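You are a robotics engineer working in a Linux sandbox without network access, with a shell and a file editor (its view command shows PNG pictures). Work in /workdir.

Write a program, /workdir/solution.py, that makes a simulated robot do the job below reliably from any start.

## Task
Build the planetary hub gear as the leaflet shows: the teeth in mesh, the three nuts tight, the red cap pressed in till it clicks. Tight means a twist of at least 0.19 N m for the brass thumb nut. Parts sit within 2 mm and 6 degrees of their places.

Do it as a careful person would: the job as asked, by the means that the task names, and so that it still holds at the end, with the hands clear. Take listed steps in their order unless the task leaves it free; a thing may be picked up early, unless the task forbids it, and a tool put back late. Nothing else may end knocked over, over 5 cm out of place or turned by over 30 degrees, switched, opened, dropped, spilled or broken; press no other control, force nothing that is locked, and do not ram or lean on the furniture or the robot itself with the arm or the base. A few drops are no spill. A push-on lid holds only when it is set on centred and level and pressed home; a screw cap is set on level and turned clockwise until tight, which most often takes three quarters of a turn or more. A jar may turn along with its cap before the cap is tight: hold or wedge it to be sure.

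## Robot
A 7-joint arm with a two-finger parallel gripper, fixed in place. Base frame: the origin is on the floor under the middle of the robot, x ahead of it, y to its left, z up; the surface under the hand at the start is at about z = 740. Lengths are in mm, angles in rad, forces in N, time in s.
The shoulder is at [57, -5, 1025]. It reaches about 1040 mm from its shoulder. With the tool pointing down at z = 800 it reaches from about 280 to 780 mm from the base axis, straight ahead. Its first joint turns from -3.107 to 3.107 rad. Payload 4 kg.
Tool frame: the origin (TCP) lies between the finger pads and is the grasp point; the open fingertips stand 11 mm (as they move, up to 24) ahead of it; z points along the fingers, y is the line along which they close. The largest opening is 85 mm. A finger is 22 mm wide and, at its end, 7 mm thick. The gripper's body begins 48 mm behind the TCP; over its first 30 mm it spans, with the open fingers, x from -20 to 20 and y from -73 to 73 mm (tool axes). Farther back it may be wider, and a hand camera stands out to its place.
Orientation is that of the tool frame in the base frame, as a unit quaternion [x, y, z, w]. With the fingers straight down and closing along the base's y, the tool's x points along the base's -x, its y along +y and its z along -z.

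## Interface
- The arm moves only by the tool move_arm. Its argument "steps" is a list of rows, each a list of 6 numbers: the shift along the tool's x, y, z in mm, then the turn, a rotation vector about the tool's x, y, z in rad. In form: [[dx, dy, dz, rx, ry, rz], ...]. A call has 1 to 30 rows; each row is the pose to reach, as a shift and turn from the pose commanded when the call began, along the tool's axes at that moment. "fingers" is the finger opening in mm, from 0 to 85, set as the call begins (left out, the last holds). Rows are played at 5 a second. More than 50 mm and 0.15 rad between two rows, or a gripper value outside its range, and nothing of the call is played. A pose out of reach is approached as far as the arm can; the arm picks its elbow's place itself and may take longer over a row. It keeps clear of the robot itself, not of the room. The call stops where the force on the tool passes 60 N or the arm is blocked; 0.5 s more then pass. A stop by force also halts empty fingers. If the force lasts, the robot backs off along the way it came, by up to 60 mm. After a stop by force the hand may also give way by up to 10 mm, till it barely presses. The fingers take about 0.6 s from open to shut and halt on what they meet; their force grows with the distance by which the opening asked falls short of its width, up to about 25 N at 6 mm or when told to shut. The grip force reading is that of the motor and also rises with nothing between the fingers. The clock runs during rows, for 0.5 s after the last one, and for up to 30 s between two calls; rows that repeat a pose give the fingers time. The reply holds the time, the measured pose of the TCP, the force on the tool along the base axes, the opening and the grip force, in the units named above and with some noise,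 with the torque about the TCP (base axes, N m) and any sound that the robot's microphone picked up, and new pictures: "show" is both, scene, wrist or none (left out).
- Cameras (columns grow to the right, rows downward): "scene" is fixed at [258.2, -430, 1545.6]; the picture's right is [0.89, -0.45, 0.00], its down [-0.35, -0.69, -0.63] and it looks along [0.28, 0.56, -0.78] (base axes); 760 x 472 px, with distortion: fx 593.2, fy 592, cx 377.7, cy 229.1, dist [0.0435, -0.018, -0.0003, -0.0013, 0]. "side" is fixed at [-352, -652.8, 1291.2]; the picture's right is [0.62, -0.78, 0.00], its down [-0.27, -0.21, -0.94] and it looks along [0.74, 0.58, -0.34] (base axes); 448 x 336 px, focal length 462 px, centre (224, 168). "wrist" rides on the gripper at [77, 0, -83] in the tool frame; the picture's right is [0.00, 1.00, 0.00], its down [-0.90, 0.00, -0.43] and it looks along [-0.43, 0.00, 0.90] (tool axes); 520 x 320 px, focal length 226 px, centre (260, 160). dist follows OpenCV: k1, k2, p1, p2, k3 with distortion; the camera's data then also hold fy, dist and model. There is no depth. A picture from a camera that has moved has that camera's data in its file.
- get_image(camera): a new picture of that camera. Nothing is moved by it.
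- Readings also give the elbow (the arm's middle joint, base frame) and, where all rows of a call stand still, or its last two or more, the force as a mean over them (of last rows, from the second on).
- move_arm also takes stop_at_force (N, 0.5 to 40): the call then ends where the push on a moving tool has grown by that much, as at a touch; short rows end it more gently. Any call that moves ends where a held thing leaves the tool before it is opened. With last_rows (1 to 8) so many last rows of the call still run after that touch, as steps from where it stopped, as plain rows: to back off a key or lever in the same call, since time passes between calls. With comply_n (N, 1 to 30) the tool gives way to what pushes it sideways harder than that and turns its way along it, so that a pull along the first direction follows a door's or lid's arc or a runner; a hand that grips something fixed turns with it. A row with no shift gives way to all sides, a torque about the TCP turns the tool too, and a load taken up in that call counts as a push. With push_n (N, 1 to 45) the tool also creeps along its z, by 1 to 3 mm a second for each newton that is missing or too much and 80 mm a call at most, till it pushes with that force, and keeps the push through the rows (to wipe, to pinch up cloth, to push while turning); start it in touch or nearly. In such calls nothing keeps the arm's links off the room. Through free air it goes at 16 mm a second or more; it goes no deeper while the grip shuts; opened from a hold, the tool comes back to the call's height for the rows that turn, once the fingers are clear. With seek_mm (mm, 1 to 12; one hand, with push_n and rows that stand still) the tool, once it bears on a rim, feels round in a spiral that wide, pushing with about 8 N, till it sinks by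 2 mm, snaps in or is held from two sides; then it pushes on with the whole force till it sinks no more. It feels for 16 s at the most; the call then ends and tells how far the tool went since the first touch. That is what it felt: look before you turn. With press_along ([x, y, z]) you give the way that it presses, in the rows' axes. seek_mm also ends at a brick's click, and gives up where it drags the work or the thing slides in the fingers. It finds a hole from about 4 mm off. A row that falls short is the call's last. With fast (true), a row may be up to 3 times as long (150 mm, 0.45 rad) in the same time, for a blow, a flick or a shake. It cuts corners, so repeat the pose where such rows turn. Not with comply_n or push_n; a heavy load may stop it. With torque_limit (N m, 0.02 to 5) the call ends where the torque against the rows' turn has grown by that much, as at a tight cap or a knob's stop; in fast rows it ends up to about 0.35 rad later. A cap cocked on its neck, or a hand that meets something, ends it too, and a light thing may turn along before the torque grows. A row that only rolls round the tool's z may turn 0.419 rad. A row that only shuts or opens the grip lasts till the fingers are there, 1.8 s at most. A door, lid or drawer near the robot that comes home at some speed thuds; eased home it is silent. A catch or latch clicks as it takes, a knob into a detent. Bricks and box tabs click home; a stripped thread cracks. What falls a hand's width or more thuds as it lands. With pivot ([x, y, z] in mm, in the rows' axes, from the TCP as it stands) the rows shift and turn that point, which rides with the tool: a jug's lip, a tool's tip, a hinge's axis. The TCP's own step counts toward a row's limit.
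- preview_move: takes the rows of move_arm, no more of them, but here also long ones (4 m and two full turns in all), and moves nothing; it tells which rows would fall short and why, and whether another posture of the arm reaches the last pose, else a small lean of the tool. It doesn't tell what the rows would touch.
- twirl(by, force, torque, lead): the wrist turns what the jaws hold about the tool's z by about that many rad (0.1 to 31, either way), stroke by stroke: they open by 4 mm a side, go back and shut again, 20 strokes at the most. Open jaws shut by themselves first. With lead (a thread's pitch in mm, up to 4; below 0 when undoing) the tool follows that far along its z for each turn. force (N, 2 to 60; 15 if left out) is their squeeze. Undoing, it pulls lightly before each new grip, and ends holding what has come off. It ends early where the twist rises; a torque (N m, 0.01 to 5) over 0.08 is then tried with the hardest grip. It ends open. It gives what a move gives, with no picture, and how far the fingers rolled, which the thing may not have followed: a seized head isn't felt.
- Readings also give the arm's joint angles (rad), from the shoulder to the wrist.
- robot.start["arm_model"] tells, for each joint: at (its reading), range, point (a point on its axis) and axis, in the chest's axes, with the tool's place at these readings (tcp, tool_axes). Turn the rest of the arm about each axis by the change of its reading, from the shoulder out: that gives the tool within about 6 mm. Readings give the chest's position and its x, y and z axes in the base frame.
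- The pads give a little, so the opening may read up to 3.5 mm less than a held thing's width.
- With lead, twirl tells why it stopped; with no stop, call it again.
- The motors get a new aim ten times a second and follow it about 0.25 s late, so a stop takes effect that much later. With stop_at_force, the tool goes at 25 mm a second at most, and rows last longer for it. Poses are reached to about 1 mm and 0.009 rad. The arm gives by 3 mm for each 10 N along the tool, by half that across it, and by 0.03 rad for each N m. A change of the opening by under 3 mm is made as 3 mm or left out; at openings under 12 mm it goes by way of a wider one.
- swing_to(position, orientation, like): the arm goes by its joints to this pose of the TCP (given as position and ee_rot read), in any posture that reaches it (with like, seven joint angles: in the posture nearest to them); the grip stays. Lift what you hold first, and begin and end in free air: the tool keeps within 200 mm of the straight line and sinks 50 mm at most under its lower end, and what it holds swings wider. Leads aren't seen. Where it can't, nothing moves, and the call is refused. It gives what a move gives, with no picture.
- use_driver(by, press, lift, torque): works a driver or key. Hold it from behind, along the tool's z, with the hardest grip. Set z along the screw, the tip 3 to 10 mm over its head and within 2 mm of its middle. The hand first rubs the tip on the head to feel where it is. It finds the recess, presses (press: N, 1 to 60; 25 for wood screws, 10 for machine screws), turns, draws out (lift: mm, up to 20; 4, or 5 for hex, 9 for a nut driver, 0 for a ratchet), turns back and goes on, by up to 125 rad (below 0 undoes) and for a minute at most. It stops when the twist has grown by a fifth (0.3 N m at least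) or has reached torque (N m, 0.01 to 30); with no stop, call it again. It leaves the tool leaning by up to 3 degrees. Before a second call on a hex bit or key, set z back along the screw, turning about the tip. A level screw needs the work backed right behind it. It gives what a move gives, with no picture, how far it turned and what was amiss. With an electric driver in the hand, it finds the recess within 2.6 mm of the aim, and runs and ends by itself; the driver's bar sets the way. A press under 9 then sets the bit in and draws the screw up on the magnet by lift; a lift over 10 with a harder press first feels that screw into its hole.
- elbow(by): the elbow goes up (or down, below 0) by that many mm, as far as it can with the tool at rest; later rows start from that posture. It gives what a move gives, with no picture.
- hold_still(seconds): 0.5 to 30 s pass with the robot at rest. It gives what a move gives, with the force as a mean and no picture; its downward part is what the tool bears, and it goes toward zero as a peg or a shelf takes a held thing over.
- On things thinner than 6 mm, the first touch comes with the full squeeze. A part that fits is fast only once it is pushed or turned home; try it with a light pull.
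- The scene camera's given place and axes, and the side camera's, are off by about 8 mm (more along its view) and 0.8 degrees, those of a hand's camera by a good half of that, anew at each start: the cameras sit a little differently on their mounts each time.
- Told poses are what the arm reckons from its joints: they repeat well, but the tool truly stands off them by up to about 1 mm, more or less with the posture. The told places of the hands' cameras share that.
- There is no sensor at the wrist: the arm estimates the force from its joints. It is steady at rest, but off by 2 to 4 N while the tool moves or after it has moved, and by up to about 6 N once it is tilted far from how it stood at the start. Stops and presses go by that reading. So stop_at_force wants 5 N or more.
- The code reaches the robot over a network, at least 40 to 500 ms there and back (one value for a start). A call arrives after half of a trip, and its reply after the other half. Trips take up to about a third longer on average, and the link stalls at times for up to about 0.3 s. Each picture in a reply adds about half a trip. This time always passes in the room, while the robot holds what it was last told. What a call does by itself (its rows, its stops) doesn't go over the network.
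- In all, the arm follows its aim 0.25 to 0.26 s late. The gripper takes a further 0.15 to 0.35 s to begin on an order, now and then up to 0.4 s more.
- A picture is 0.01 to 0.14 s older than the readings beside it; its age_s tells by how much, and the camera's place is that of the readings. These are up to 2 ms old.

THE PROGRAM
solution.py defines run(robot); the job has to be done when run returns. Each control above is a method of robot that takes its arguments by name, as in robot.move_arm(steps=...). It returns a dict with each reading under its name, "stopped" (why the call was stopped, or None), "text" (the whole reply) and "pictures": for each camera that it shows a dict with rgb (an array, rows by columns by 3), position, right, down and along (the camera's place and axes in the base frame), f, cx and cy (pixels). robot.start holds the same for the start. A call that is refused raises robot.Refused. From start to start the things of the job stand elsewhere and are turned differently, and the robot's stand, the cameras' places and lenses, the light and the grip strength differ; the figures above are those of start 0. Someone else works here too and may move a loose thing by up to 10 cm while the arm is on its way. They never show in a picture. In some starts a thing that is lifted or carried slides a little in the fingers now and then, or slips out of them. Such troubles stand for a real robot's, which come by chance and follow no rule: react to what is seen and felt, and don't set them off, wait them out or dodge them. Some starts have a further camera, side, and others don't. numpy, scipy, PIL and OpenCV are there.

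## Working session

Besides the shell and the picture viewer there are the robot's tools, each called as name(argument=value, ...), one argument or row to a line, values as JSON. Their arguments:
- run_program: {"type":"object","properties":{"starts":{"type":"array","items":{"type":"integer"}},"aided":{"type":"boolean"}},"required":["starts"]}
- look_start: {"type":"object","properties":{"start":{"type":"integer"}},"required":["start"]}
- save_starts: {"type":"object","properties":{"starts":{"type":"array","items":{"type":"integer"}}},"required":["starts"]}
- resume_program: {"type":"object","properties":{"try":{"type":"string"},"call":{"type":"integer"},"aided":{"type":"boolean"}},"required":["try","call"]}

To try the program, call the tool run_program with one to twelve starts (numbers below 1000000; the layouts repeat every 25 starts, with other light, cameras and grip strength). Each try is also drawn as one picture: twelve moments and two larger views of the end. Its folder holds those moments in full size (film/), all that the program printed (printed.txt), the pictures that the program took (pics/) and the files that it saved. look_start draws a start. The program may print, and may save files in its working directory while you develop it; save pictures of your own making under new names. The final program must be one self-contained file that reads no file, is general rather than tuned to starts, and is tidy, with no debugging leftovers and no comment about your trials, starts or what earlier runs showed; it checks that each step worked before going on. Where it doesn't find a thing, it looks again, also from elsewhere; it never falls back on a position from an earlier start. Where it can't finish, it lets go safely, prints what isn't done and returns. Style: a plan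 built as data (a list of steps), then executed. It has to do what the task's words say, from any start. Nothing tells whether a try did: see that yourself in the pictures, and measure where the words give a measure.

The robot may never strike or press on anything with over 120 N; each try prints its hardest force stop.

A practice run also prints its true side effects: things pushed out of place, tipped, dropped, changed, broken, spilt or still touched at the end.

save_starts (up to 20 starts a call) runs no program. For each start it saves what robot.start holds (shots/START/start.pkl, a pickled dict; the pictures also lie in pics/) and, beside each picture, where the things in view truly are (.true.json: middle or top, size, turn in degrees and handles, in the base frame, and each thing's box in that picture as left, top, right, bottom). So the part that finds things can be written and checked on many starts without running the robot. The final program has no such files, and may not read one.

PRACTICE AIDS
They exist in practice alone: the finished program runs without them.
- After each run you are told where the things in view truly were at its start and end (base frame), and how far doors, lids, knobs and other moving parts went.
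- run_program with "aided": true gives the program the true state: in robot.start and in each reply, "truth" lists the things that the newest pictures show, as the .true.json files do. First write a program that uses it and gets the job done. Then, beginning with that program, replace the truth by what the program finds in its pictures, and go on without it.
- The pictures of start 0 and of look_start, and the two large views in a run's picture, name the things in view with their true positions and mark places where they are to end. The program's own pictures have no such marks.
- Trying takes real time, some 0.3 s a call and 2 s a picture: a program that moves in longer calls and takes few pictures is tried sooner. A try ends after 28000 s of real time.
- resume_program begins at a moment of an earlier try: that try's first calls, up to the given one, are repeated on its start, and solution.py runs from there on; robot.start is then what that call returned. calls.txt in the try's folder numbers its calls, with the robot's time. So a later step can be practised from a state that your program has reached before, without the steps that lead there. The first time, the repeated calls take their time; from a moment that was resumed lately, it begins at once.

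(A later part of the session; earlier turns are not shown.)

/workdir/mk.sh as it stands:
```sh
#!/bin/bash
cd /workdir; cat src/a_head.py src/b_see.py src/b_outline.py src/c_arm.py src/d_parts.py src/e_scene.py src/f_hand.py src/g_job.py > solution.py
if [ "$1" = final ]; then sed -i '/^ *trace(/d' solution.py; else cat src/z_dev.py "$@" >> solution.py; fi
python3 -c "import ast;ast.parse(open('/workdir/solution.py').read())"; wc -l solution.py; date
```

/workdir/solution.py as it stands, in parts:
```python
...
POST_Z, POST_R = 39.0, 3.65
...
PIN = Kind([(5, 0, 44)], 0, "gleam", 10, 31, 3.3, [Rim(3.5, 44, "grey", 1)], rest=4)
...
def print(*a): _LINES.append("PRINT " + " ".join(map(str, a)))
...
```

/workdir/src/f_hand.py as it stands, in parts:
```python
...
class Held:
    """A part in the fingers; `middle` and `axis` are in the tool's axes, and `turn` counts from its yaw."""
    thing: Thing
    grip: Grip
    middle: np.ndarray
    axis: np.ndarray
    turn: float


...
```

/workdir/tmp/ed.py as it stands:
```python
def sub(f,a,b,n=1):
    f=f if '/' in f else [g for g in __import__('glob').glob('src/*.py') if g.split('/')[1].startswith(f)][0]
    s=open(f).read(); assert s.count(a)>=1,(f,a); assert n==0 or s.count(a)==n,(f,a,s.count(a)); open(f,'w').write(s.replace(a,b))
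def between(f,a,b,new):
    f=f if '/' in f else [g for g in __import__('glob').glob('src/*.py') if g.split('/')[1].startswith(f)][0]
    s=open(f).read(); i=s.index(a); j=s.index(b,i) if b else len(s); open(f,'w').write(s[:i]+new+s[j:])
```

run_program(
  starts=[186,300,302,308],
  aided=true,
)

```text
start 186: the program ran to its end; ended at 741 s after 368 calls; force stops 0; side effects: none; picture: runs/035_start186/film.png
truly, at the start (base frame, mm): planet carrier middle [544.0, 213.0, 768.0], turned 175.0 degrees; black ring gear middle [711.0, 424.0, 749.0], turned -30.0 degrees; planet pin middle [444.0, 408.0, 766.0], turned -57.0 degrees; planet gear middle [631.0, 60.0, 752.0], turned -100.0 degrees; planet pin middle [468.0, 371.0, 766.0], turned -57.0 degrees; planet gear middle [497.0, -212.0, 752.0], turned 170.0 degrees; planet pin middle [492.0, 334.0, 766.0], turned -57.0 degrees; planet gear middle [582.0, -120.0, 752.0], turned 85.0 degrees; bronze thrust washer middle [536.0, 86.0, 756.0], turned -85.0 degrees; bronze thrust washer middle [540.0, 40.0, 756.0], turned -85.0 degrees; bronze thrust washer middle [544.0, -6.0, 756.0], turned -85.0 degrees; bronze thrust washer middle [549.0, -52.0, 756.0], turned -85.0 degrees; sun gear middle [877.0, -78.0, 752.0], turned 69.0 degrees; blue carrier cover middle [574.0, 622.0, 749.0], turned -107.0 degrees; brass thumb nut middle [382.0, 99.0, 751.0], turned -34.0 degrees; brass thumb nut middle [654.0, 147.0, 751.0], turned 17.0 degrees
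truly, at the end (base frame, mm): planet carrier middle [544.0, 213.0, 768.0], turned 175.0 degrees; black ring gear middle [544.0, 212.0, 761.0], turned -64.0 degrees; planet pin middle [574.0, 227.0, 765.0], turned -81.0 degrees; planet gear middle [541.0, 179.0, 769.0], turned -93.0 degrees; planet pin middle [516.0, 232.0, 765.0], turned -76.0 degrees; planet gear middle [574.0, 227.0, 769.0], turned -143.0 degrees; planet pin middle [541.0, 179.0, 765.0], turned -72.0 degrees; planet gear middle [516.0, 232.0, 769.0], turned 124.0 degrees; sun gear middle [544.0, 213.0, 769.0], turned 53.0 degrees; blue carrier cover middle [544.0, 212.0, 791.0], turned 175.0 degrees; brass thumb nut middle [382.0, 99.0, 751.0], turned -34.0 degrees; brass thumb nut middle [654.0, 147.0, 751.0], turned 17.0 degrees; brass thumb nut middle [692.0, 248.0, 751.0], turned 37.0 degrees; red hub cap middle [713.0, 43.0, 749.0], turned -36.0 degrees; pin block middle [468.0, 371.0, 749.0], turned -57.0 degrees; washer board middle [542.0, 17.0, 747.0], turned -85.0 degrees
['[334] STEP put the cover on t 672.3 cpu 8.1'] 6 troubles PRINT The hub gear is built.

start 300: the program ran to its end; ended at 919 s after 554 calls; force stops 0; side effects: none; picture: runs/035_start300/film.png
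truly, at the start (base frame, mm): planet carrier middle [511.0, 132.0, 768.0], turned -166.0 degrees; black ring gear middle [698.0, 246.0, 749.0], turned 121.0 degrees; planet pin middle [528.0, 345.0, 766.0], turned -94.0 degrees; planet gear middle [641.0, -91.0, 752.0], turned 18.0 degrees; planet pin middle [526.0, 301.0, 766.0], turned -94.0 degrees; planet gear middle [396.0, -101.0, 752.0], turned 76.0 degrees; planet pin middle [523.0, 258.0, 766.0], turned -94.0 degrees; planet gear middle [749.0, 79.0, 752.0], turned -56.0 degrees; bronze thrust washer middle [552.0, -5.0, 756.0], turned -97.0 degrees; bronze thrust washer middle [547.0, -51.0, 756.0], turned -97.0 degrees; bronze thrust washer middle [541.0, -96.0, 756.0], turned -97.0 degrees; bronze thrust washer middle [535.0, -142.0, 756.0], turned -97.0 degrees; sun gear middle [460.0, -47.0, 752.0], turned -65.0 degrees; blue carrier cover middle [538.0, 534.0, 749.0], turned 93.0 degrees; brass thumb nut middle [366.0, 42.0, 751.0], turned -156.0 degrees; brass thumb nut middle [611.0, -243.0, 751.0], turned -176.0 degrees
truly, at the end (base frame, mm): planet carrier middle [511.0, 132.0, 768.0], turned -166.0 degrees; black ring gear middle [511.0, 132.0, 761.0], turned 110.0 degrees; planet pin middle [520.0, 99.0, 765.0], turned -44.0 degrees; planet gear middle [535.0, 156.0, 769.0], turned 48.0 degrees; planet pin middle [479.0, 141.0, 765.0], turned -104.0 degrees; planet gear middle [519.0, 99.0, 769.0], turned 75.0 degrees; planet pin middle [535.0, 155.0, 765.0], turned -100.0 degrees; planet gear middle [479.0, 141.0, 769.0], turned -166.0 degrees; bronze thrust washer middle [535.0, 155.0, 756.0], turned -110.0 degrees; bronze thrust washer middle [479.0, 141.0, 756.0], turned -75.0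 degrees; bronze thrust washer middle [511.0, 132.0, 756.0], turned -75.0 degrees; bronze thrust washer middle [520.0, 99.0, 756.0], turned -73.0 degrees; sun gear middle [511.0, 132.0, 769.0], turned -52.0 degrees; blue carrier cover middle [511.0, 131.0, 791.0], turned 75.0 degrees; brass thumb nut middle [366.0, 42.0, 751.0], turned -156.0 degrees; brass thumb nut middle [611.0, -243.0, 751.0], turned -176.0 degrees
['[521] STEP put the cover on t 863.9 cpu 34.5'] 7 troubles PRINT The hub gear is built.

start 302: the program ran to its end; ended at 1099 s after 661 calls; force stops 0; side effects: none; picture: runs/035_start302/film.png
truly, at the start (base frame, mm): planet carrier middle [454.0, 164.0, 768.0], turned 16.0 degrees; black ring gear middle [740.0, 342.0, 749.0], turned 128.0 degrees; planet pin middle [556.0, 394.0, 766.0], turned -119.0 degrees; planet gear middle [761.0, -45.0, 752.0], turned -129.0 degrees; planet pin middle [534.0, 355.0, 766.0], turned -119.0 degrees; planet gear middle [646.0, 78.0, 752.0], turned -174.0 degrees; planet pin middle [513.0, 317.0, 766.0], turned -119.0 degrees; planet gear middle [678.0, -159.0, 752.0], turned -177.0 degrees; bronze thrust washer middle [609.0, 9.0, 756.0], turned -100.0 degrees; bronze thrust washer middle [601.0, -36.0, 756.0], turned -100.0 degrees; bronze thrust washer middle [592.0, -82.0, 756.0], turned -100.0 degrees; bronze thrust washer middle [584.0, -127.0, 756.0], turned -100.0 degrees; sun gear middle [723.0, 159.0, 752.0], turned -146.0 degrees; blue carrier cover middle [693.0, 539.0, 749.0], turned 86.0 degrees; brass thumb nut middle [521.0, -76.0, 751.0], turned 81.0 degrees; brass thumb nut middle [514.0, -139.0, 751.0], turned -96.0 degrees
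truly, at the end (base frame, mm): planet carrier middle [454.0, 164.0, 768.0], turned 16.0 degrees; black ring gear middle [454.0, 163.0, 761.0], turned -156.0 degrees; planet pin middle [431.0, 139.0, 765.0], turned -133.0 degrees; planet gear middle [446.0, 196.0, 769.0], turned -111.0 degrees; planet pin middle [445.0, 196.0, 765.0], turned -129.0 degrees; planet gear middle [431.0, 139.0, 769.0], turned -157.0 degrees; planet pin middle [487.0, 155.0, 765.0], turned 56.0 degrees; planet gear middle [487.0, 155.0, 769.0], turned -159.0 degrees; bronze thrust washer middle [430.0, 140.0, 756.0], turned -67.0 degrees; bronze thrust washer middle [445.0, 196.0, 756.0], turned -63.0 degrees; bronze thrust washer middle [454.0, 164.0, 756.0], turned -77.0 degrees; bronze thrust washer middle [487.0, 155.0, 756.0], turned -44.0 degrees; sun gear middle [454.0, 164.0, 769.0], turned -136.0 degrees; blue carrier cover middle [454.0, 163.0, 791.0], turned 15.0 degrees; brass thumb nut middle [521.0, -76.0, 751.0], turned 81.0 degrees; brass thumb nut middle [514.0, -139.0, 751.0], turned -96.0 degrees
['[630] STEP put the cover on t 1044.3 cpu 51.8'] 12 troubles PRINT The hub gear is built.

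start 308: the program ran to its end; ended at 854 s after 520 calls; force stops 0; side effects: none; picture: runs/035_start308/film.png
truly, at the start (base frame, mm): planet carrier middle [582.0, 243.0, 768.0], turned -92.0 degrees; black ring gear middle [677.0, 430.0, 749.0], turned 1.0 degrees; planet pin middle [406.0, 408.0, 766.0], turned -57.0 degrees; planet gear middle [649.0, -69.0, 752.0], turned 155.0 degrees; planet pin middle [430.0, 371.0, 766.0], turned -57.0 degrees; planet gear middle [652.0, 41.0, 752.0], turned -148.0 degrees; planet pin middle [453.0, 334.0, 766.0], turned -57.0 degrees; planet gear middle [777.0, 25.0, 752.0], turned -171.0 degrees; bronze thrust washer middle [572.0, 121.0, 756.0], turned -103.0 degrees; bronze thrust washer middle [562.0, 76.0, 756.0], turned -103.0 degrees; bronze thrust washer middle [552.0, 31.0, 756.0], turned -103.0 degrees; bronze thrust washer middle [541.0, -14.0, 756.0], turned -103.0 degrees; sun gear middle [650.0, -182.0, 752.0], turned -10.0 degrees; blue carrier cover middle [404.0, 519.0, 749.0], turned -73.0 degrees; brass thumb nut middle [745.0, 205.0, 751.0], turned -161.0 degrees; brass thumb nut middle [441.0, 232.0, 751.0], turned -36.0 degrees
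truly, at the end (base frame, mm): planet carrier middle [582.0, 243.0, 768.0], turned -92.0 degrees; black ring gear middle [581.0, 244.0, 761.0], turned 137.0 degrees; planet pin middle [566.0, 273.0, 765.0], turned -85.0 degrees; planet gear middle [564.0, 215.0, 769.0], turned -178.0 degrees; planet pin middle [564.0, 215.0, 765.0], turned -80.0 degrees; planet gear middle [566.0, 273.0, 769.0], turned -131.0 degrees; planet pin middle [615.0, 242.0, 765.0], turned -9.0 degrees; planet gear middle [616.0, 242.0, 769.0], turned -34.0 degrees; bronze thrust washer middle [615.0, 242.0, 756.0], turned -22.0 degrees; bronze thrust washer middle [566.0, 273.0, 756.0], turned -57.0 degrees; bronze thrust washer middle [564.0, 215.0, 756.0], turned -100.0 degrees; bronze thrust washer middle [581.0, 244.0, 756.0], turned -69.0 degrees; sun gear middle [582.0, 243.0, 769.0], turned 40.0 degrees; blue carrier cover middle [582.0, 244.0, 791.0], turned -92.0 degrees; brass thumb nut middle [745.0, 205.0, 751.0], turned -161.0 degrees; brass thumb nut middle [441.0, 232.0, 751.0], turned -36.0 degrees
['[499] STEP put the cover on t 821.0 cpu 29.5'] 6 troubles PRINT The hub gear is built.
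```

```bash
cd /workdir; for s in 186 300 302 308; do echo "== $s"; grep -E "INJECTED|SHUT|TROUBLE|put down" runs/035_start$s/trace.txt | cut -c1-75 | sed 's/TROUBLE//; s/in the fingers//' | tr '\n' '|'; echo; done; sed -n '/make sure that pin 3/,/STEP put the cover/p' runs/035_start302/trace.txt | grep -v -E "carrier \[|stock|strays" | cut -c1-130 | tail -32
```

```text
== 186
[49] put down ring [370. 270.] 4.9 0.0 0.3 True|[155] INJECTED washer 0 10.0|[155]  the washer slipped |[156] SHUT ON BUILD 10.0|[205] INJECTED washer 3 9.6|[205]  the washer slipped |[206] SHUT ON BUILD 9.6|[231] INJECTED planet 0 10.0|[231]  the planet slipped |[232] SHUT ON BUILD 10.0|[260] INJECTED planet 1 0.0|[260]  the planet slipped |[288] INJECTED planet 2 0.0|[288]  the planet slipped |[305] put down sun [690. -70.] -0.4 0.0 0.45 True|[321] INJECTED sun 0 0.0|[321]  the sun slipped |[345] put down cover [390. 530.] -0.7 0.0 0.45 True|
== 300
[145] INJECTED washer 0 9.9|[145]  the washer slipped |[146] SHUT ON BUILD 9.9|[195] INJECTED washer 3 9.9|[195]  the washer slipped |[196] SHUT ON BUILD 9.9|[221] INJECTED planet 0 9.9|[221]  the planet slipped |[222] SHUT ON BUILD 9.9|[250] INJECTED planet 1 9.9|[250]  the planet slipped |[251] SHUT ON BUILD 9.9|[279] INJECTED planet 2 9.9|[279]  the planet slipped |[286] put down planet [650.  90.] 0.9 0.0 0.0 True|[338] put down planet [650.  90.] 10.6 0.0 0.0 True|[344]  the fingers met something on the way to the planet|[365] put down planet [650. 190.] 0.4 0.0 -0.29 True|[399] INJECTED sun 0 0.0|[399]  the sun slipped |[484] put down pin [670.  30.] 0.0 1.2 0.0 False|[499] put down pin [670. -30.] -0.0 1.2 1.05 True|[531] put down cover [470. 470.] -0.2 0.0 0.15 True|
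== 302
[48] put down ring [630. 250.] -0.4 0.0 0.15 True|[86]  a move ended early (stopped in row 3: the held thing left the |[152]  the pin does not go home|[158] put down pin [450.  30.] 5.1 0.0 0.0 True|[246] INJECTED washer 0 9.9|[246]  the washer slipped |[247] SHUT ON BUILD 9.9|[296] INJECTED washer 3 9.9|[296]  the washer slipped |[297] SHUT ON BUILD 9.9|[322] INJECTED planet 0 0.0|[322]  the planet slipped |[350] INJECTED planet 1 0.0|[350]  the planet slipped |[371]  a move ended early (stopped in row 8: the held thing left the|[393] INJECTED planet 2 9.9|[393]  the planet slipped |[400]  something is in the hand's way|[404]  something is in the hand's way|[411] put down planet [590. 110.] 5.4 0.0 0.0 True|[496]  the planet slipped |[519] INJECTED sun 0 0.0|[519]  the sun slipped |[592] put down pin [630. 110.] 0.1 -1.2 0.0 False|[608] put down pin [670. 170.] -1.1 -1.2 1.05 True|[639] put down cover [450. 490.] -0.2 0.0 0.45 True|
== 308
[146] INJECTED washer 0 9.9|[146]  the washer slipped |[147] SHUT ON BUILD 9.9|[195] INJECTED washer 3 9.9|[195]  the washer slipped |[196] SHUT ON BUILD 9.9|[221] INJECTED planet 0 9.9|[221]  the planet slipped |[222] SHUT ON BUILD 9.9|[250] INJECTED planet 1 0.0|[250]  the planet slipped |[279] INJECTED planet 2 9.9|[279]  the planet slipped |[288] put down planet [670. 130.] -2.2 0.0 0.0 True|[349] put down planet [550. 390.] 0.2 0.0 0.15 True|[383] INJECTED sun 0 0.0|[383]  the sun slipped |[462] put down pin [670.  70.] -0.3 1.2 0.0 False|[477] put down pin [670.  10.] 1.5 1.2 1.05 True|
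[530] STEP make sure that pin 3 is still in t 866.3 cpu 45.8
[532] touched -5.7
[561] measure pin [527.74 363.8    0.  ] [-8.1  6.3] 0.25 1.0
[563] measure pin [522.74 352.67   0.  ] [-13.1  -4.8] 0.2 1.0
[565] measure pin [558.32 404.57   0.  ] [1.3 8.5] 0.2 1.0
[567] measure pin [543.74 391.47   0.  ] [-13.3  -4.6] 0.2 1.0
[569] measure pin [507.57 327.36   0.  ] [-7.   8.4] 0.3 1.0
[571] measure pin [525.27 303.31   0.  ] [ 10.7 -15.6] 0.35 1.0
[577] LOCATE pin 0.54 [965. 395.] [911.9 367.6  56.5] [0.5  0.   0.87] ([599.0, 111.0, 5.0], 90, -78.0)
[586] LOCATE pin 1.14 [595. 110.] [599.4 111.9   3.5] [0.97 0.25 0.  ] ([599.0, 111.0, 5.0], 90, -78.0)
[589] grip pin [-0.04 -0.04 19.6 ] 9.9 40.4 [0.0, -0.4, 0.1] 0.05 0.0 0.0
[592] put down pin [630. 110.] 0.1 -1.2 0.0 False
[601] LOCATE pin 0.95 [630. 110.] [628.6 107.8   4. ] [-0.52  0.85  0.  ] ([627.0, 107.0, 5.0], 90, -148.0)
[604] grip pin [ 3.26  0.05 24.08] 9.7 40.6 [0.2, 0.8, 1.6] 1.94 -0.52 1.05
[608] put down pin [670. 170.] -1.1 -1.2 1.05 True
[612] measure pin [670.35 170.19   0.  ] [0.3 0.2] 1.0 1.0
[615] grip pin [-0.23 -0.35 32.3 ] 9.7 40.8 [1.2, 0.3, 0.3] 0.0 0.0 0.0
[622] lowered pin -1.11 [0.32 0.43] [0.5, 0.9, 0.4]
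[626] touched -0.5
[628] seat pin 2 [-0.2   0.11] 0.65 1.0
[630] touched -0.5
[630] STEP put the cover on t 1044.3 cpu 51.8
```

```bash
cd /workdir && PYTHONPATH=$PYTHONPATH:tmp python3 - <<'E'
from ed import sub
sub('f_','''        return low and POST_R < arm.gap < min(PIN.width + 2, self.held.grip.width - 4.5)''','''        return low and abs(arm.gap - PIN.width) < 2 and self.held.grip.width > arm.gap + 4.5''')
E
./mk.sh final && python3 tmp/unused.py; grep -n "trace\|_keep" solution.py; python3 -c "import solution as S; print(len(S.PLAN))"; rm -rf src_v10; cp -r src src_v10; cp solution.py solution_final_v10.py; diff solution_final_v9.py solution.py | grep -c '^[<>]'
```

```text
1943 solution.py
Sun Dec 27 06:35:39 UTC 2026
def run
24
37
```

run_program(
  starts=[400,401,402,403,404,405,411,413,415,417,419,421],
  aided=false,
)

```text
start 400: the program ran to its end; ended at 1226 s after 571 calls; force stops 0; side effects: none; picture: runs/036_start400/film.png
truly, at the start (base frame, mm): planet carrier middle [511.0, 132.0, 768.0], turned -166.0 degrees; black ring gear middle [698.0, 246.0, 749.0], turned 121.0 degrees; planet pin middle [528.0, 345.0, 766.0], turned -94.0 degrees; planet gear middle [641.0, -91.0, 752.0], turned 18.0 degrees; planet pin middle [526.0, 301.0, 766.0], turned -94.0 degrees; planet gear middle [396.0, -101.0, 752.0], turned 76.0 degrees; planet pin middle [523.0, 258.0, 766.0], turned -94.0 degrees; planet gear middle [749.0, 79.0, 752.0], turned -56.0 degrees; bronze thrust washer middle [552.0, -5.0, 756.0], turned -97.0 degrees; bronze thrust washer middle [547.0, -51.0, 756.0], turned -97.0 degrees; bronze thrust washer middle [541.0, -96.0, 756.0], turned -97.0 degrees; bronze thrust washer middle [535.0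, -142.0, 756.0], turned -97.0 degrees; sun gear middle [460.0, -47.0, 752.0], turned -65.0 degrees; blue carrier cover middle [538.0, 534.0, 749.0], turned 93.0 degrees; brass thumb nut middle [366.0, 42.0, 751.0], turned -156.0 degrees; brass thumb nut middle [611.0, -243.0, 751.0], turned -176.0 degrees
truly, at the end (base frame, mm): planet carrier middle [511.0, 132.0, 768.0], turned -166.0 degrees; black ring gear middle [511.0, 132.0, 761.0], turned 110.0 degrees; planet pin middle [519.0, 99.0, 765.0], turned -115.0 degrees; planet gear middle [536.0, 155.0, 769.0], turned 48.0 degrees; planet pin middle [479.0, 141.0, 765.0], turned -105.0 degrees; planet gear middle [479.0, 141.0, 769.0], turned 121.0 degrees; planet pin middle [536.0, 155.0, 765.0], turned -101.0 degrees; planet gear middle [519.0, 99.0, 769.0], turned 170.0 degrees; sun gear middle [511.0, 132.0, 769.0], turned -51.0 degrees; blue carrier cover middle [512.0, 132.0, 791.0], turned 73.0 degrees; brass thumb nut middle [547.0, 122.0, 799.0], turned 69.0 degrees; brass thumb nut middle [484.0, 106.0, 799.0], turned -165.0 degrees; brass thumb nut middle [502.0, 168.0, 799.0], turned 8.0 degrees; red hub cap middle [512.0, 132.0, 803.0], turned -65.0 degrees; pin block middle [525.0, 301.0, 749.0], turned -94.0 degrees; washer board middle [544.0, -73.0, 747.0], turned -97.0 degrees
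The hub gear is built.

start 401: the program ran to its end; ended at 1205 s after 538 calls; force stops 0; side effects: none; picture: runs/036_start401/film.png
truly, at the start (base frame, mm): planet carrier middle [658.0, 232.0, 768.0], turned 34.0 degrees; black ring gear middle [721.0, 420.0, 749.0], turned -90.0 degrees; planet pin middle [545.0, 467.0, 766.0], turned -76.0 degrees; planet gear middle [656.0, -33.0, 752.0], turned 15.0 degrees; planet pin middle [556.0, 424.0, 766.0], turned -76.0 degrees; planet gear middle [592.0, 45.0, 752.0], turned -96.0 degrees; planet pin middle [567.0, 382.0, 766.0], turned -76.0 degrees; planet gear middle [758.0, -23.0, 752.0], turned 170.0 degrees; bronze thrust washer middle [525.0, 86.0, 756.0], turned -90.0 degrees; bronze thrust washer middle [525.0, 40.0, 756.0], turned -90.0 degrees; bronze thrust washer middle [525.0, -6.0, 756.0], turned -90.0 degrees; bronze thrust washer middle [525.0, -52.0, 756.0], turned -90.0 degrees; sun gear middle [688.0, 58.0, 752.0], turned 153.0 degrees; blue carrier cover middle [544.0, 623.0, 749.0], turned -58.0 degrees; brass thumb nut middle [488.0, 218.0, 751.0], turned 48.0 degrees; brass thumb nut middle [421.0, 136.0, 751.0], turned -109.0 degrees
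truly, at the end (base frame, mm): planet carrier middle [658.0, 231.0, 768.0], turned 34.0 degrees; black ring gear middle [658.0, 232.0, 761.0], turned -147.0 degrees; planet gear middle [644.0, 202.0, 769.0], turned 48.0 degrees; planet gear middle [640.0, 260.0, 769.0], turned -70.0 degrees; planet gear middle [692.0, 234.0, 769.0], turned -143.0 degrees; sun gear middle [658.0, 232.0, 769.0], turned 158.0 degrees; blue carrier cover middle [658.0, 232.0, 791.0], turned -86.0 degrees; brass thumb nut middle [621.0, 229.0, 799.0], turned 12.0 degrees; brass thumb nut middle [675.0, 265.0, 799.0], turned -137.0 degrees; brass thumb nut middle [679.0, 201.0, 799.0], turned 111.0 degrees; red hub cap middle [658.0, 232.0, 803.0], turned -175.0 degrees; washer board middle [525.0, 17.0, 747.0], turned -90.0 degrees; pin block middle [556.0, 424.0, 749.0], turned -76.0 degrees; hub gear leaflet middle [921.0, 220.0, 873.0], turned -90.0 degrees
While trying to put the cover on: the cover does not go home
The hub gear is built.

start 402: the program ran to its end; ended at 1208 s after 546 calls; force stops 0; side effects: none; picture: runs/036_start402/film.png
truly, at the start (base frame, mm): planet carrier middle [454.0, 164.0, 768.0], turned 16.0 degrees; black ring gear middle [740.0, 342.0, 749.0], turned 128.0 degrees; planet pin middle [556.0, 394.0, 766.0], turned -119.0 degrees; planet gear middle [761.0, -45.0, 752.0], turned -129.0 degrees; planet pin middle [534.0, 355.0, 766.0], turned -119.0 degrees; planet gear middle [646.0, 78.0, 752.0], turned -174.0 degrees; planet pin middle [513.0, 317.0, 766.0], turned -119.0 degrees; planet gear middle [678.0, -159.0, 752.0], turned -177.0 degrees; bronze thrust washer middle [609.0, 9.0, 756.0], turned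 -100.0 degrees; bronze thrust washer middle [601.0, -36.0, 756.0], turned -100.0 degrees; bronze thrust washer middle [592.0, -82.0, 756.0], turned -100.0 degrees; bronze thrust washer middle [584.0, -127.0, 756.0], turned -100.0 degrees; sun gear middle [723.0, 159.0, 752.0], turned -146.0 degrees; blue carrier cover middle [693.0, 539.0, 749.0], turned 86.0 degrees; brass thumb nut middle [521.0, -76.0, 751.0], turned 81.0 degrees; brass thumb nut middle [514.0, -139.0, 751.0], turned -96.0 degrees
truly, at the end (base frame, mm): planet carrier middle [452.0, 165.0, 768.0], turned 14.0 degrees; black ring gear middle [452.0, 166.0, 761.0], turned 89.0 degrees; planet pin middle [485.0, 156.0, 765.0], turned -135.0 degrees; planet gear middle [444.0, 198.0, 769.0], turned -95.0 degrees; planet pin middle [428.0, 142.0, 765.0], turned -134.0 degrees; planet gear middle [485.0, 157.0, 769.0], turned -167.0 degrees; planet pin middle [444.0, 198.0, 765.0], turned -132.0 degrees; planet gear middle [428.0, 142.0, 769.0], turned -144.0 degrees; bronze thrust washer middle [428.0, 142.0, 756.0], turned -66.0 degrees; bronze thrust washer middle [444.0, 198.0, 756.0], turned -67.0 degrees; bronze thrust washer middle [452.0, 165.0, 756.0], turned -77.0 degrees; bronze thrust washer middle [485.0, 156.0, 756.0], turned -30.0 degrees; sun gear middle [452.0, 165.0, 769.0], turned -126.0 degrees; blue carrier cover middle [453.0, 166.0, 791.0], turned 14.0 degrees; brass thumb nut middle [417.0, 175.0, 799.0], turned 86.0 degrees; brass thumb nut middle [462.0, 130.0, 799.0], turned -88.0 degrees
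The hub gear is built.

start 403: the program ran to its end; ended at 1407 s after 636 calls; force stops 0; side effects: none; picture: runs/036_start403/film.png
truly, at the start (base frame, mm): planet carrier middle [663.0, 237.0, 768.0], turned 99.0 degrees; black ring gear middle [654.0, 412.0, 749.0], turned -78.0 degrees; planet pin middle [487.0, 359.0, 766.0], turned -76.0 degrees; planet gear middle [774.0, 81.0, 752.0], turned -102.0 degrees; planet pin middle [498.0, 316.0, 766.0], turned -76.0 degrees; planet gear middle [681.0, 68.0, 752.0], turned -48.0 degrees; planet pin middle [509.0, 273.0, 766.0], turned -76.0 degrees; planet gear middle [705.0, -201.0, 752.0], turned -101.0 degrees; bronze thrust washer middle [492.0, 120.0, 756.0], turned -100.0 degrees; bronze thrust washer middle [485.0, 75.0, 756.0], turned -100.0 degrees; bronze thrust washer middle [477.0, 30.0, 756.0], turned -100.0 degrees; bronze thrust washer middle [470.0, -16.0, 756.0], turned -100.0 degrees; sun gear middle [687.0, -112.0, 752.0], turned 1.0 degrees; blue carrier cover middle [459.0, 621.0, 749.0], turned -132.0 degrees; brass thumb nut middle [635.0, -20.0, 751.0], turned 128.0 degrees; brass thumb nut middle [501.0, 209.0, 751.0], turned -125.0 degrees
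truly, at the end (base frame, mm): planet carrier middle [663.0, 237.0, 768.0], turned 99.0 degrees; black ring gear middle [663.0, 236.0, 761.0], turned -36.0 degrees; planet pin middle [684.0, 210.0, 765.0], turned -106.0 degrees; planet gear middle [675.0, 268.0, 769.0], turned -91.0 degrees; planet pin middle [675.0, 268.0, 765.0], turned -90.0 degrees; planet gear middle [630.0, 231.0, 769.0], turned -42.0 degrees; planet pin middle [629.0, 232.0, 765.0], turned -95.0 degrees; planet gear middle [684.0, 210.0, 769.0], turned -67.0 degrees; bronze thrust washer middle [629.0, 232.0, 756.0], turned -53.0 degrees; bronze thrust washer middle [675.0, 268.0, 756.0], turned -89.0 degrees; bronze thrust washer middle [684.0, 210.0, 756.0], turned -67.0 degrees; bronze thrust washer middle [662.0, 236.0, 756.0], turned -54.0 degrees; sun gear middle [663.0, 237.0, 769.0], turned 28.0 degrees; blue carrier cover middle [663.0, 236.0, 791.0], turned -142.0 degrees; brass thumb nut middle [699.0, 242.0, 799.0], turned 119.0 degrees; brass thumb nut middle [639.0, 265.0, 799.0], turned -152.0 degrees
While trying to stand pin 1 in its hole: a move ended early (stopped in row 4: the held thing left the tool; the commanded pose is now the measured one)
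While trying to start nut 2 on its stud: a move ended early (stopped in row 6: the held thing left the tool; the commanded pose is now the measured one)
While trying to start nut 3 on its stud: a move ended early (stopped in row 5: the held thing left the tool; the commanded pose is now the measured one)
The hub gear is built.

start 404: the program ran to its end; ended at 1153 s after 535 calls; force stops 0; side effects: none; picture: runs/036_start404/film.png
truly, at the start (base frame, mm): planet carrier middle [602.0, 274.0, 768.0], turned -88.0 degrees; black ring gear middle [645.0, 515.0, 749.0], turned 91.0 degrees; planet pin middle [489.0, 507.0, 766.0], turned -61.0 degrees; planet gear middle [334.0, 81.0, 752.0], turned -107.0 degrees; planet pin middle [511.0, 468.0, 766.0], turned -61.0 degrees; planet gear middle [631.0, 401.0, 752.0], turned -179.0 degrees; planet pin middle [532.0, 430.0, 766.0], turned -61.0 degrees; planet gear middle [755.0, 0.0, 752.0], turned 126.0 degrees; bronze thrust washer middle [520.0, 156.0, 756.0], turned -84.0 degrees; bronze thrust washer middle [525.0, 110.0, 756.0], turned -84.0 degrees; bronze thrust washer middle [529.0, 65.0, 756.0], turned -84.0 degrees; bronze thrust washer middle [533.0, 19.0, 756.0], turned -84.0 degrees; sun gear middle [607.0, 13.0, 752.0], turned 59.0 degrees; blue carrier cover middle [703.0, 678.0, 749.0], turned -160.0 degrees; brass thumb nut middle [715.0, -71.0, 751.0], turned -41.0 degrees; brass thumb nut middle [452.0, 23.0, 751.0], turned -10.0 degrees
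truly, at the end (base frame, mm): planet carrier middle [602.0, 275.0, 768.0], turned -88.0 degrees; black ring gear middle [602.0, 275.0, 761.0], turned 101.0 degrees; planet pin middle [636.0, 276.0, 765.0], turned -87.0 degrees; planet gear middle [584.0, 304.0, 769.0], turned 5.0 degrees; planet pin middle [584.0, 304.0, 765.0], turned -76.0 degrees; planet gear middle [586.0, 245.0, 769.0], turned 173.0 degrees; planet pin middle [586.0, 245.0, 765.0], turned -81.0 degrees; planet gear middle [636.0, 276.0, 769.0], turned -67.0 degrees; bronze thrust washer middle [584.0, 303.0, 756.0], turned -62.0 degrees; bronze thrust washer middle [635.0, 276.0, 756.0], turned -63.0 degrees; bronze thrust washer middle [586.0, 245.0, 756.0], turned -97.0 degrees; bronze thrust washer middle [602.0, 275.0, 756.0], turned -62.0 degrees; sun gear middle [602.0, 275.0, 769.0], turned 88.0 degrees; blue carrier cover middle [603.0, 275.0, 791.0], turned 152.0 degrees; brass thumb nut middle [619.0, 307.0, 799.0], turned -40.0 degrees; brass thumb nut middle [621.0, 243.0, 799.0], turned -26.0 degrees
While trying to lay the ring gear on the carrier: the fingers met something on the way to the ring
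The hub gear is built.

start 405: the program ran to its end; ended at 1226 s after 510 calls; force stops 0; side effects: none; picture: runs/036_start405/film.png
truly, at the start (base frame, mm): planet carrier middle [609.0, 121.0, 768.0], turned 83.0 degrees; black ring gear middle [647.0, 284.0, 749.0], turned -90.0 degrees; planet pin middle [425.0, 270.0, 766.0], turned -56.0 degrees; planet gear middle [643.0, -66.0, 752.0], turned -157.0 degrees; planet pin middle [450.0, 233.0, 766.0], turned -56.0 degrees; planet gear middle [463.0, 68.0, 752.0], turned 84.0 degrees; planet pin middle [474.0, 197.0, 766.0], turned -56.0 degrees; planet gear middle [391.0, -215.0, 752.0], turned -2.0 degrees; bronze thrust washer middle [469.0, -10.0, 756.0], turned -95.0 degrees; bronze thrust washer middle [465.0, -56.0, 756.0], turned -95.0 degrees; bronze thrust washer middle [461.0, -102.0, 756.0], turned -95.0 degrees; bronze thrust washer middle [457.0, -148.0, 756.0], turned -95.0 degrees; sun gear middle [821.0, -143.0, 752.0], turned 110.0 degrees; blue carrier cover middle [755.0, 435.0, 749.0], turned -42.0 degrees; brass thumb nut middle [619.0, -125.0, 751.0], turned -159.0 degrees; brass thumb nut middle [736.0, -170.0, 751.0], turned -74.0 degrees
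truly, at the end (base frame, mm): planet carrier middle [609.0, 121.0, 768.0], turned 83.0 degrees; black ring gear middle [609.0, 120.0, 761.0], turned -93.0 degrees; planet pin middle [629.0, 148.0, 765.0], turned -82.0 degrees; planet gear middle [575.0, 125.0, 769.0], turned -152.0 degrees; planet pin middle [575.0, 125.0, 765.0], turned -75.0 degrees; planet gear middle [629.0, 148.0, 769.0], turned 88.0 degrees; planet pin middle [622.0, 90.0, 765.0], turned -70.0 degrees; planet gear middle [622.0, 90.0, 769.0], turned 40.0 degrees; bronze thrust washer middle [575.0, 125.0, 756.0], turned -73.0 degrees; bronze thrust washer middle [629.0, 147.0, 756.0], turned -106.0 degrees; bronze thrust washer middle [622.0, 90.0, 756.0], turned -84.0 degrees; bronze thrust washer middle [609.0, 121.0, 756.0], turned -72.0 degrees; sun gear middle [609.0, 121.0, 769.0], turned 130.0 degrees; blue carrier cover middle [609.0, 121.0, 791.0], turned -37.0 degrees; brass thumb nut middle [594.0, 155.0, 799.0], turned -159.0 degrees; brass thumb nut middle [586.0, 91.0, 799.0], turned -79.0 degrees
The hub gear is built.

start 411: the program ran to its end; ended at 1132 s after 518 calls; force stops 0; side effects: none; picture: runs/036_start411/film.png
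truly, at the start (base frame, mm): planet carrier middle [544.0, 213.0, 768.0], turned 175.0 degrees; black ring gear middle [711.0, 424.0, 749.0], turned -30.0 degrees; planet pin middle [444.0, 408.0, 766.0], turned -57.0 degrees; planet gear middle [631.0, 60.0, 752.0], turned -100.0 degrees; planet pin middle [468.0, 371.0, 766.0], turned -57.0 degrees; planet gear middle [497.0, -212.0, 752.0], turned 170.0 degrees; planet pin middle [492.0, 334.0, 766.0], turned -57.0 degrees; planet gear middle [582.0, -120.0, 752.0], turned 85.0 degrees; bronze thrust washer middle [536.0, 86.0, 756.0], turned -85.0 degrees; bronze thrust washer middle [540.0, 40.0, 756.0], turned -85.0 degrees; bronze thrust washer middle [544.0, -6.0, 756.0], turned -85.0 degrees; bronze thrust washer middle [549.0, -52.0, 756.0], turned -85.0 degrees; sun gear middle [877.0, -78.0, 752.0], turned 69.0 degrees; blue carrier cover middle [574.0, 622.0, 749.0], turned -107.0 degrees; brass thumb nut middle [382.0, 99.0, 751.0], turned -34.0 degrees; brass thumb nut middle [654.0, 147.0, 751.0], turned 17.0 degrees
truly, at the end (base frame, mm): planet carrier middle [544.0, 212.0, 768.0], turned 175.0 degrees; black ring gear middle [544.0, 212.0, 761.0], turned -64.0 degrees; planet pin middle [574.0, 226.0, 765.0], turned -81.0 degrees; planet gear middle [541.0, 179.0, 769.0], turned -92.0 degrees; planet pin middle [516.0, 231.0, 765.0], turned -77.0 degrees; planet gear middle [574.0, 226.0, 769.0], turned -142.0 degrees; planet pin middle [541.0, 179.0, 765.0], turned -72.0 degrees; planet gear middle [516.0, 232.0, 769.0], turned 124.0 degrees; bronze thrust washer middle [516.0, 232.0, 756.0], turned -50.0 degrees; bronze thrust washer middle [574.0, 227.0, 756.0], turned -84.0 degrees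; bronze thrust washer middle [541.0, 179.0, 756.0], turned -75.0 degrees; bronze thrust washer middle [544.0, 212.0, 756.0], turned -39.0 degrees; sun gear middle [544.0, 212.0, 769.0], turned 52.0 degrees; blue carrier cover middle [544.0, 212.0, 791.0], turned 175.0 degrees; brass thumb nut middle [510.0, 196.0, 799.0], turned -53.0 degrees; brass thumb nut middle [547.0, 249.0, 799.0], turned 5.0 degrees
The hub gear is built.

start 413: the program ran to its end; ended at 1464 s after 552 calls; force stops 0; side effects: none; picture: runs/036_start413/film.png
truly, at the start (base frame, mm): planet carrier middle [730.0, 192.0, 768.0], turned -10.0 degrees; black ring gear middle [793.0, 444.0, 749.0], turned 161.0 degrees; planet pin middle [437.0, 284.0, 766.0], turned -68.0 degrees; planet gear middle [520.0, 91.0, 752.0], turned -148.0 degrees; planet pin middle [453.0, 244.0, 766.0], turned -68.0 degrees; planet gear middle [547.0, -288.0, 752.0], turned 103.0 degrees; planet pin middle [470.0, 203.0, 766.0], turned -68.0 degrees; planet gear middle [687.0, -187.0, 752.0], turned 38.0 degrees; bronze thrust washer middle [725.0, 45.0, 756.0], turned -116.0 degrees; bronze thrust washer middle [705.0, 3.0, 756.0], turned -116.0 degrees; bronze thrust washer middle [685.0, -38.0, 756.0], turned -116.0 degrees; bronze thrust washer middle [665.0, -80.0, 756.0], turned -116.0 degrees; sun gear middle [728.0, -273.0, 752.0], turned -11.0 degrees; blue carrier cover middle [421.0, 453.0, 749.0], turned 76.0 degrees; brass thumb nut middle [446.0, 23.0, 751.0], turned -76.0 degrees; brass thumb nut middle [582.0, 139.0, 751.0], turned -144.0 degrees
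truly, at the end (base frame, mm): planet carrier middle [700.0, 184.0, 768.0], turned -12.0 degrees; black ring gear middle [700.0, 184.0, 761.0], turned 170.0 degrees; planet gear middle [668.0, 173.0, 769.0], turned -157.0 degrees; planet gear middle [706.0, 217.0, 769.0], turned 155.0 degrees; planet gear middle [725.0, 161.0, 769.0], turned 59.0 degrees; sun gear middle [700.0, 184.0, 769.0], turned 43.0 degrees; blue carrier cover middle [700.0, 184.0, 791.0], turned -12.0 degrees; brass thumb nut middle [672.0, 208.0, 799.0], turned -91.0 degrees; brass thumb nut middle [692.0, 148.0, 799.0], turned -176.0 degrees; brass thumb nut middle [735.0, 196.0, 799.0], turned -5.0 degrees; red hub cap middle [700.0, 184.0, 803.0], turned -62.0 degrees; pin block middle [453.0, 243.0, 749.0], turned -68.0 degrees; washer board middle [695.0, -17.0, 747.0], turned -116.0 degrees
The hub gear is built.

start 415: the program ran to its end; ended at 1240 s after 548 calls; force stops 0; side effects: none; picture: runs/036_start415/film.png
truly, at the start (base frame, mm): planet carrier middle [470.0, 220.0, 768.0], turned 170.0 degrees; black ring gear middle [688.0, 441.0, 749.0], turned 79.0 degrees; planet pin middle [540.0, 441.0, 766.0], turned -106.0 degrees; planet gear middle [612.0, 272.0, 752.0], turned -167.0 degrees; planet pin middle [528.0, 398.0, 766.0], turned -106.0 degrees; planet gear middle [612.0, -166.0, 752.0], turned 141.0 degrees; planet pin middle [516.0, 356.0, 766.0], turned -106.0 degrees; planet gear middle [334.0, -10.0, 752.0], turned -73.0 degrees; bronze thrust washer middle [551.0, 99.0, 756.0], turned -87.0 degrees; bronze thrust washer middle [554.0, 53.0, 756.0], turned -87.0 degrees; bronze thrust washer middle [556.0, 7.0, 756.0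], turned -87.0 degrees; bronze thrust washer middle [558.0, -39.0, 756.0], turned -87.0 degrees; sun gear middle [699.0, 66.0, 752.0], turned 105.0 degrees; blue carrier cover middle [417.0, 500.0, 749.0], turned -76.0 degrees; brass thumb nut middle [774.0, 218.0, 751.0], turned 160.0 degrees; brass thumb nut middle [705.0, 175.0, 751.0], turned 136.0 degrees
truly, at the end (base frame, mm): planet carrier middle [469.0, 221.0, 768.0], turned 169.0 degrees; black ring gear middle [469.0, 222.0, 761.0], turned 67.0 degrees; planet pin middle [463.0, 188.0, 765.0], turned -69.0 degrees; planet gear middle [443.0, 243.0, 769.0], turned -148.0 degrees; planet pin middle [444.0, 243.0, 765.0], turned -113.0 degrees; planet gear middle [501.0, 232.0, 769.0], turned -172.0 degrees; planet pin middle [501.0, 232.0, 765.0], turned -122.0 degrees; planet gear middle [463.0, 188.0, 769.0], turned 67.0 degrees; sun gear middle [469.0, 221.0, 769.0], turned 141.0 degrees; blue carrier cover middle [469.0, 221.0, 791.0], turned -71.0 degrees; brass thumb nut middle [498.0, 197.0, 799.0], turned 131.0 degrees; brass thumb nut middle [476.0, 257.0, 799.0], turned 131.0 degrees; brass thumb nut middle [434.0, 209.0, 799.0], turned -70.0 degrees; red hub cap middle [469.0, 221.0, 803.0], turned -26.0 degrees; washer board middle [555.0, 30.0, 747.0], turned -87.0 degrees; pin block middle [528.0, 398.0, 749.0], turned -106.0 degrees
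The hub gear is built.

start 417: the program ran to its end; ended at 1238 s after 537 calls; force stops 0; side effects: none; picture: runs/036_start417/film.png
truly, at the start (base frame, mm): planet carrier middle [605.0, 170.0, 768.0], turned -84.0 degrees; black ring gear middle [718.0, 380.0, 749.0], turned -95.0 degrees; planet pin middle [578.0, 386.0, 766.0], turned -115.0 degrees; planet gear middle [725.0, 269.0, 752.0], turned -90.0 degrees; planet pin middle [559.0, 346.0, 766.0], turned -115.0 degrees; planet gear middle [428.0, 132.0, 752.0], turned -85.0 degrees; planet pin middle [541.0, 306.0, 766.0], turned -115.0 degrees; planet gear middle [604.0, -151.0, 752.0], turned 169.0 degrees; bronze thrust washer middle [480.0, -11.0, 756.0], turned -71.0 degrees; bronze thrust washer middle [495.0, -54.0, 756.0], turned -71.0 degrees; bronze thrust washer middle [510.0, -98.0, 756.0], turned -71.0 degrees; bronze thrust washer middle [524.0, -141.0, 756.0], turned -71.0 degrees; sun gear middle [736.0, 96.0, 752.0], turned -145.0 degrees; blue carrier cover middle [661.0, 550.0, 749.0], turned 16.0 degrees; brass thumb nut middle [699.0, -53.0, 751.0], turned 49.0 degrees; brass thumb nut middle [746.0, -198.0, 751.0], turned -171.0 degrees
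truly, at the end (base frame, mm): planet carrier middle [603.0, 172.0, 768.0], turned -83.0 degrees; black ring gear middle [603.0, 172.0, 761.0], turned -125.0 degrees; planet pin middle [590.0, 141.0, 765.0], turned -140.0 degrees; planet gear middle [637.0, 176.0, 769.0], turned -108.0 degrees; planet pin middle [583.0, 199.0, 765.0], turned -125.0 degrees; planet gear middle [584.0, 199.0, 769.0], turned -86.0 degrees; planet pin middle [637.0, 176.0, 765.0], turned -136.0 degrees; planet gear middle [590.0, 141.0, 769.0], turned -158.0 degrees; bronze thrust washer middle [583.0, 199.0, 756.0], turned -72.0 degrees; bronze thrust washer middle [637.0, 176.0, 756.0], turned -60.0 degrees; bronze thrust washer middle [590.0, 141.0, 756.0], turned -95.0 degrees; bronze thrust washer middle [603.0, 172.0, 756.0], turned -58.0 degrees; sun gear middle [603.0, 172.0, 769.0], turned -178.0 degrees; blue carrier cover middle [603.0, 172.0, 791.0], turned 36.0 degrees; brass thumb nut middle [618.0, 206.0, 799.0], turned 51.0 degrees; brass thumb nut middle [567.0, 168.0, 799.0], turned -162.0 degrees
The hub gear is built.

start 419: the program ran to its end; ended at 1437 s after 537 calls; force stops 0; side effects: none; picture: runs/036_start419/film.png
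truly, at the start (base frame, mm): planet carrier middle [697.0, 155.0, 768.0], turned 77.0 degrees; black ring gear middle [715.0, 358.0, 749.0], turned -29.0 degrees; planet pin middle [550.0, 277.0, 766.0], turned -100.0 degrees; planet gear middle [431.0, -107.0, 752.0], turned 98.0 degrees; planet pin middle [542.0, 234.0, 766.0], turned -100.0 degrees; planet gear middle [534.0, 70.0, 752.0], turned 79.0 degrees; planet pin middle [535.0, 191.0, 766.0], turned -100.0 degrees; planet gear middle [409.0, 19.0, 752.0], turned -126.0 degrees; bronze thrust washer middle [507.0, -47.0, 756.0], turned -88.0 degrees; bronze thrust washer middle [508.0, -93.0, 756.0], turned -88.0 degrees; bronze thrust washer middle [509.0, -139.0, 756.0], turned -88.0 degrees; bronze thrust washer middle [511.0, -185.0, 756.0], turned -88.0 degrees; sun gear middle [681.0, 30.0, 752.0], turned 179.0 degrees; blue carrier cover middle [523.0, 440.0, 749.0], turned 173.0 degrees; brass thumb nut middle [763.0, -234.0, 751.0], turned -90.0 degrees; brass thumb nut middle [590.0, -154.0, 751.0], turned -137.0 degrees
truly, at the end (base frame, mm): planet carrier middle [697.0, 155.0, 768.0], turned 77.0 degrees; black ring gear middle [698.0, 155.0, 761.0], turned 33.0 degrees; planet gear middle [707.0, 122.0, 769.0], turned 117.0 degrees; planet gear middle [721.0, 179.0, 769.0], turned 93.0 degrees; planet gear middle [665.0, 163.0, 769.0], turned -122.0 degrees; sun gear middle [697.0, 155.0, 769.0], turned -162.0 degrees; blue carrier cover middle [698.0, 155.0, 791.0], turned -163.0 degrees; brass thumb nut middle [733.0, 146.0, 799.0], turned -85.0 degrees; brass thumb nut middle [672.0, 128.0, 799.0], turned -134.0 degrees; brass thumb nut middle [687.0, 190.0, 799.0], turned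 -57.0 degrees; red hub cap middle [698.0, 155.0, 803.0], turned -173.0 degrees; pin block middle [542.0, 234.0, 749.0], turned -99.0 degrees; washer board middle [509.0, -116.0, 747.0], turned -88.0 degrees; hub gear leaflet middle [911.0, 116.0, 873.0], turned -91.0 degrees
While trying to start nut 1 on its stud: a move ended early (stopped in row 13: the held thing left the tool; the commanded pose is now the measured one)
The hub gear is built.

start 421: the program ran to its end; ended at 1272 s after 548 calls; force stops 0; side effects: none; picture: runs/036_start421/film.png
truly, at the start (base frame, mm): planet carrier middle [568.0, 210.0, 768.0], turned 77.0 degrees; black ring gear middle [815.0, 549.0, 749.0], turned 175.0 degrees; planet pin middle [568.0, 454.0, 766.0], turned -83.0 degrees; planet gear middle [777.0, 300.0, 752.0], turned 59.0 degrees; planet pin middle [573.0, 410.0, 766.0], turned -83.0 degrees; planet gear middle [668.0, 44.0, 752.0], turned 112.0 degrees; planet pin middle [579.0, 367.0, 766.0], turned -83.0 degrees; planet gear middle [712.0, -76.0, 752.0], turned 152.0 degrees; bronze thrust washer middle [594.0, 74.0, 756.0], turned -92.0 degrees; bronze thrust washer middle [593.0, 28.0, 756.0], turned -92.0 degrees; bronze thrust washer middle [591.0, -18.0, 756.0], turned -92.0 degrees; bronze thrust washer middle [590.0, -64.0, 756.0], turned -92.0 degrees; sun gear middle [455.0, 39.0, 752.0], turned 61.0 degrees; blue carrier cover middle [446.0, 547.0, 749.0], turned 78.0 degrees; brass thumb nut middle [774.0, 240.0, 751.0], turned 147.0 degrees; brass thumb nut middle [693.0, 292.0, 751.0], turned -97.0 degrees
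truly, at the end (base frame, mm): planet carrier middle [566.0, 210.0, 768.0], turned 77.0 degrees; black ring gear middle [566.0, 210.0, 761.0], turned -153.0 degrees; planet pin middle [589.0, 235.0, 765.0], turned -84.0 degrees; planet gear middle [576.0, 178.0, 769.0], turned 49.0 degrees; planet pin middle [533.0, 217.0, 765.0], turned -98.0 degrees; planet gear middle [533.0, 217.0, 769.0], turned 122.0 degrees; planet pin middle [576.0, 178.0, 765.0], turned -91.0 degrees; planet gear middle [589.0, 235.0, 769.0], turned -168.0 degrees; bronze thrust washer middle [566.0, 210.0, 756.0], turned -69.0 degrees; bronze thrust washer middle [576.0, 178.0, 756.0], turned -69.0 degrees; bronze thrust washer middle [533.0, 217.0, 756.0], turned -34.0 degrees; bronze thrust washer middle [589.0, 235.0, 756.0], turned -69.0 degrees; sun gear middle [566.0, 210.0, 769.0], turned 75.0 degrees; blue carrier cover middle [567.0, 210.0, 791.0], turned 78.0 degrees; brass thumb nut middle [541.0, 183.0, 799.0], turned 123.0 degrees; brass thumb nut middle [555.0, 246.0, 799.0], turned -127.0 degrees
The hub gear is built.
```

```bash
cd /workdir; cmp solution.py solution_final_v10.py && echo same; ls runs | grep 036; ls runs/036_start400 runs/036_start400/film; ls runs/036_start400/pics | tail -5; wc solution.py
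```

```text
same
036_start400
036_start401
036_start402
036_start403
036_start404
036_start405
036_start411
036_start413
036_start415
036_start417
036_start419
036_start421
runs/036_start400:
calls.txt
film
film.png
pics
printed.txt
solution.py

runs/036_start400/film:
00_0s.png
01_39s.png
02_97s.png
03_138s.png
04_191s.png
05_296s.png
06_411s.png
07_633s.png
08_745s.png
09_880s.png
10_1086s.png
11_1226s.png
611_wrist.png
618_wrist.json
618_wrist.png
627_wrist.json
627_wrist.png
  1943  12324 101350 solution.py
```

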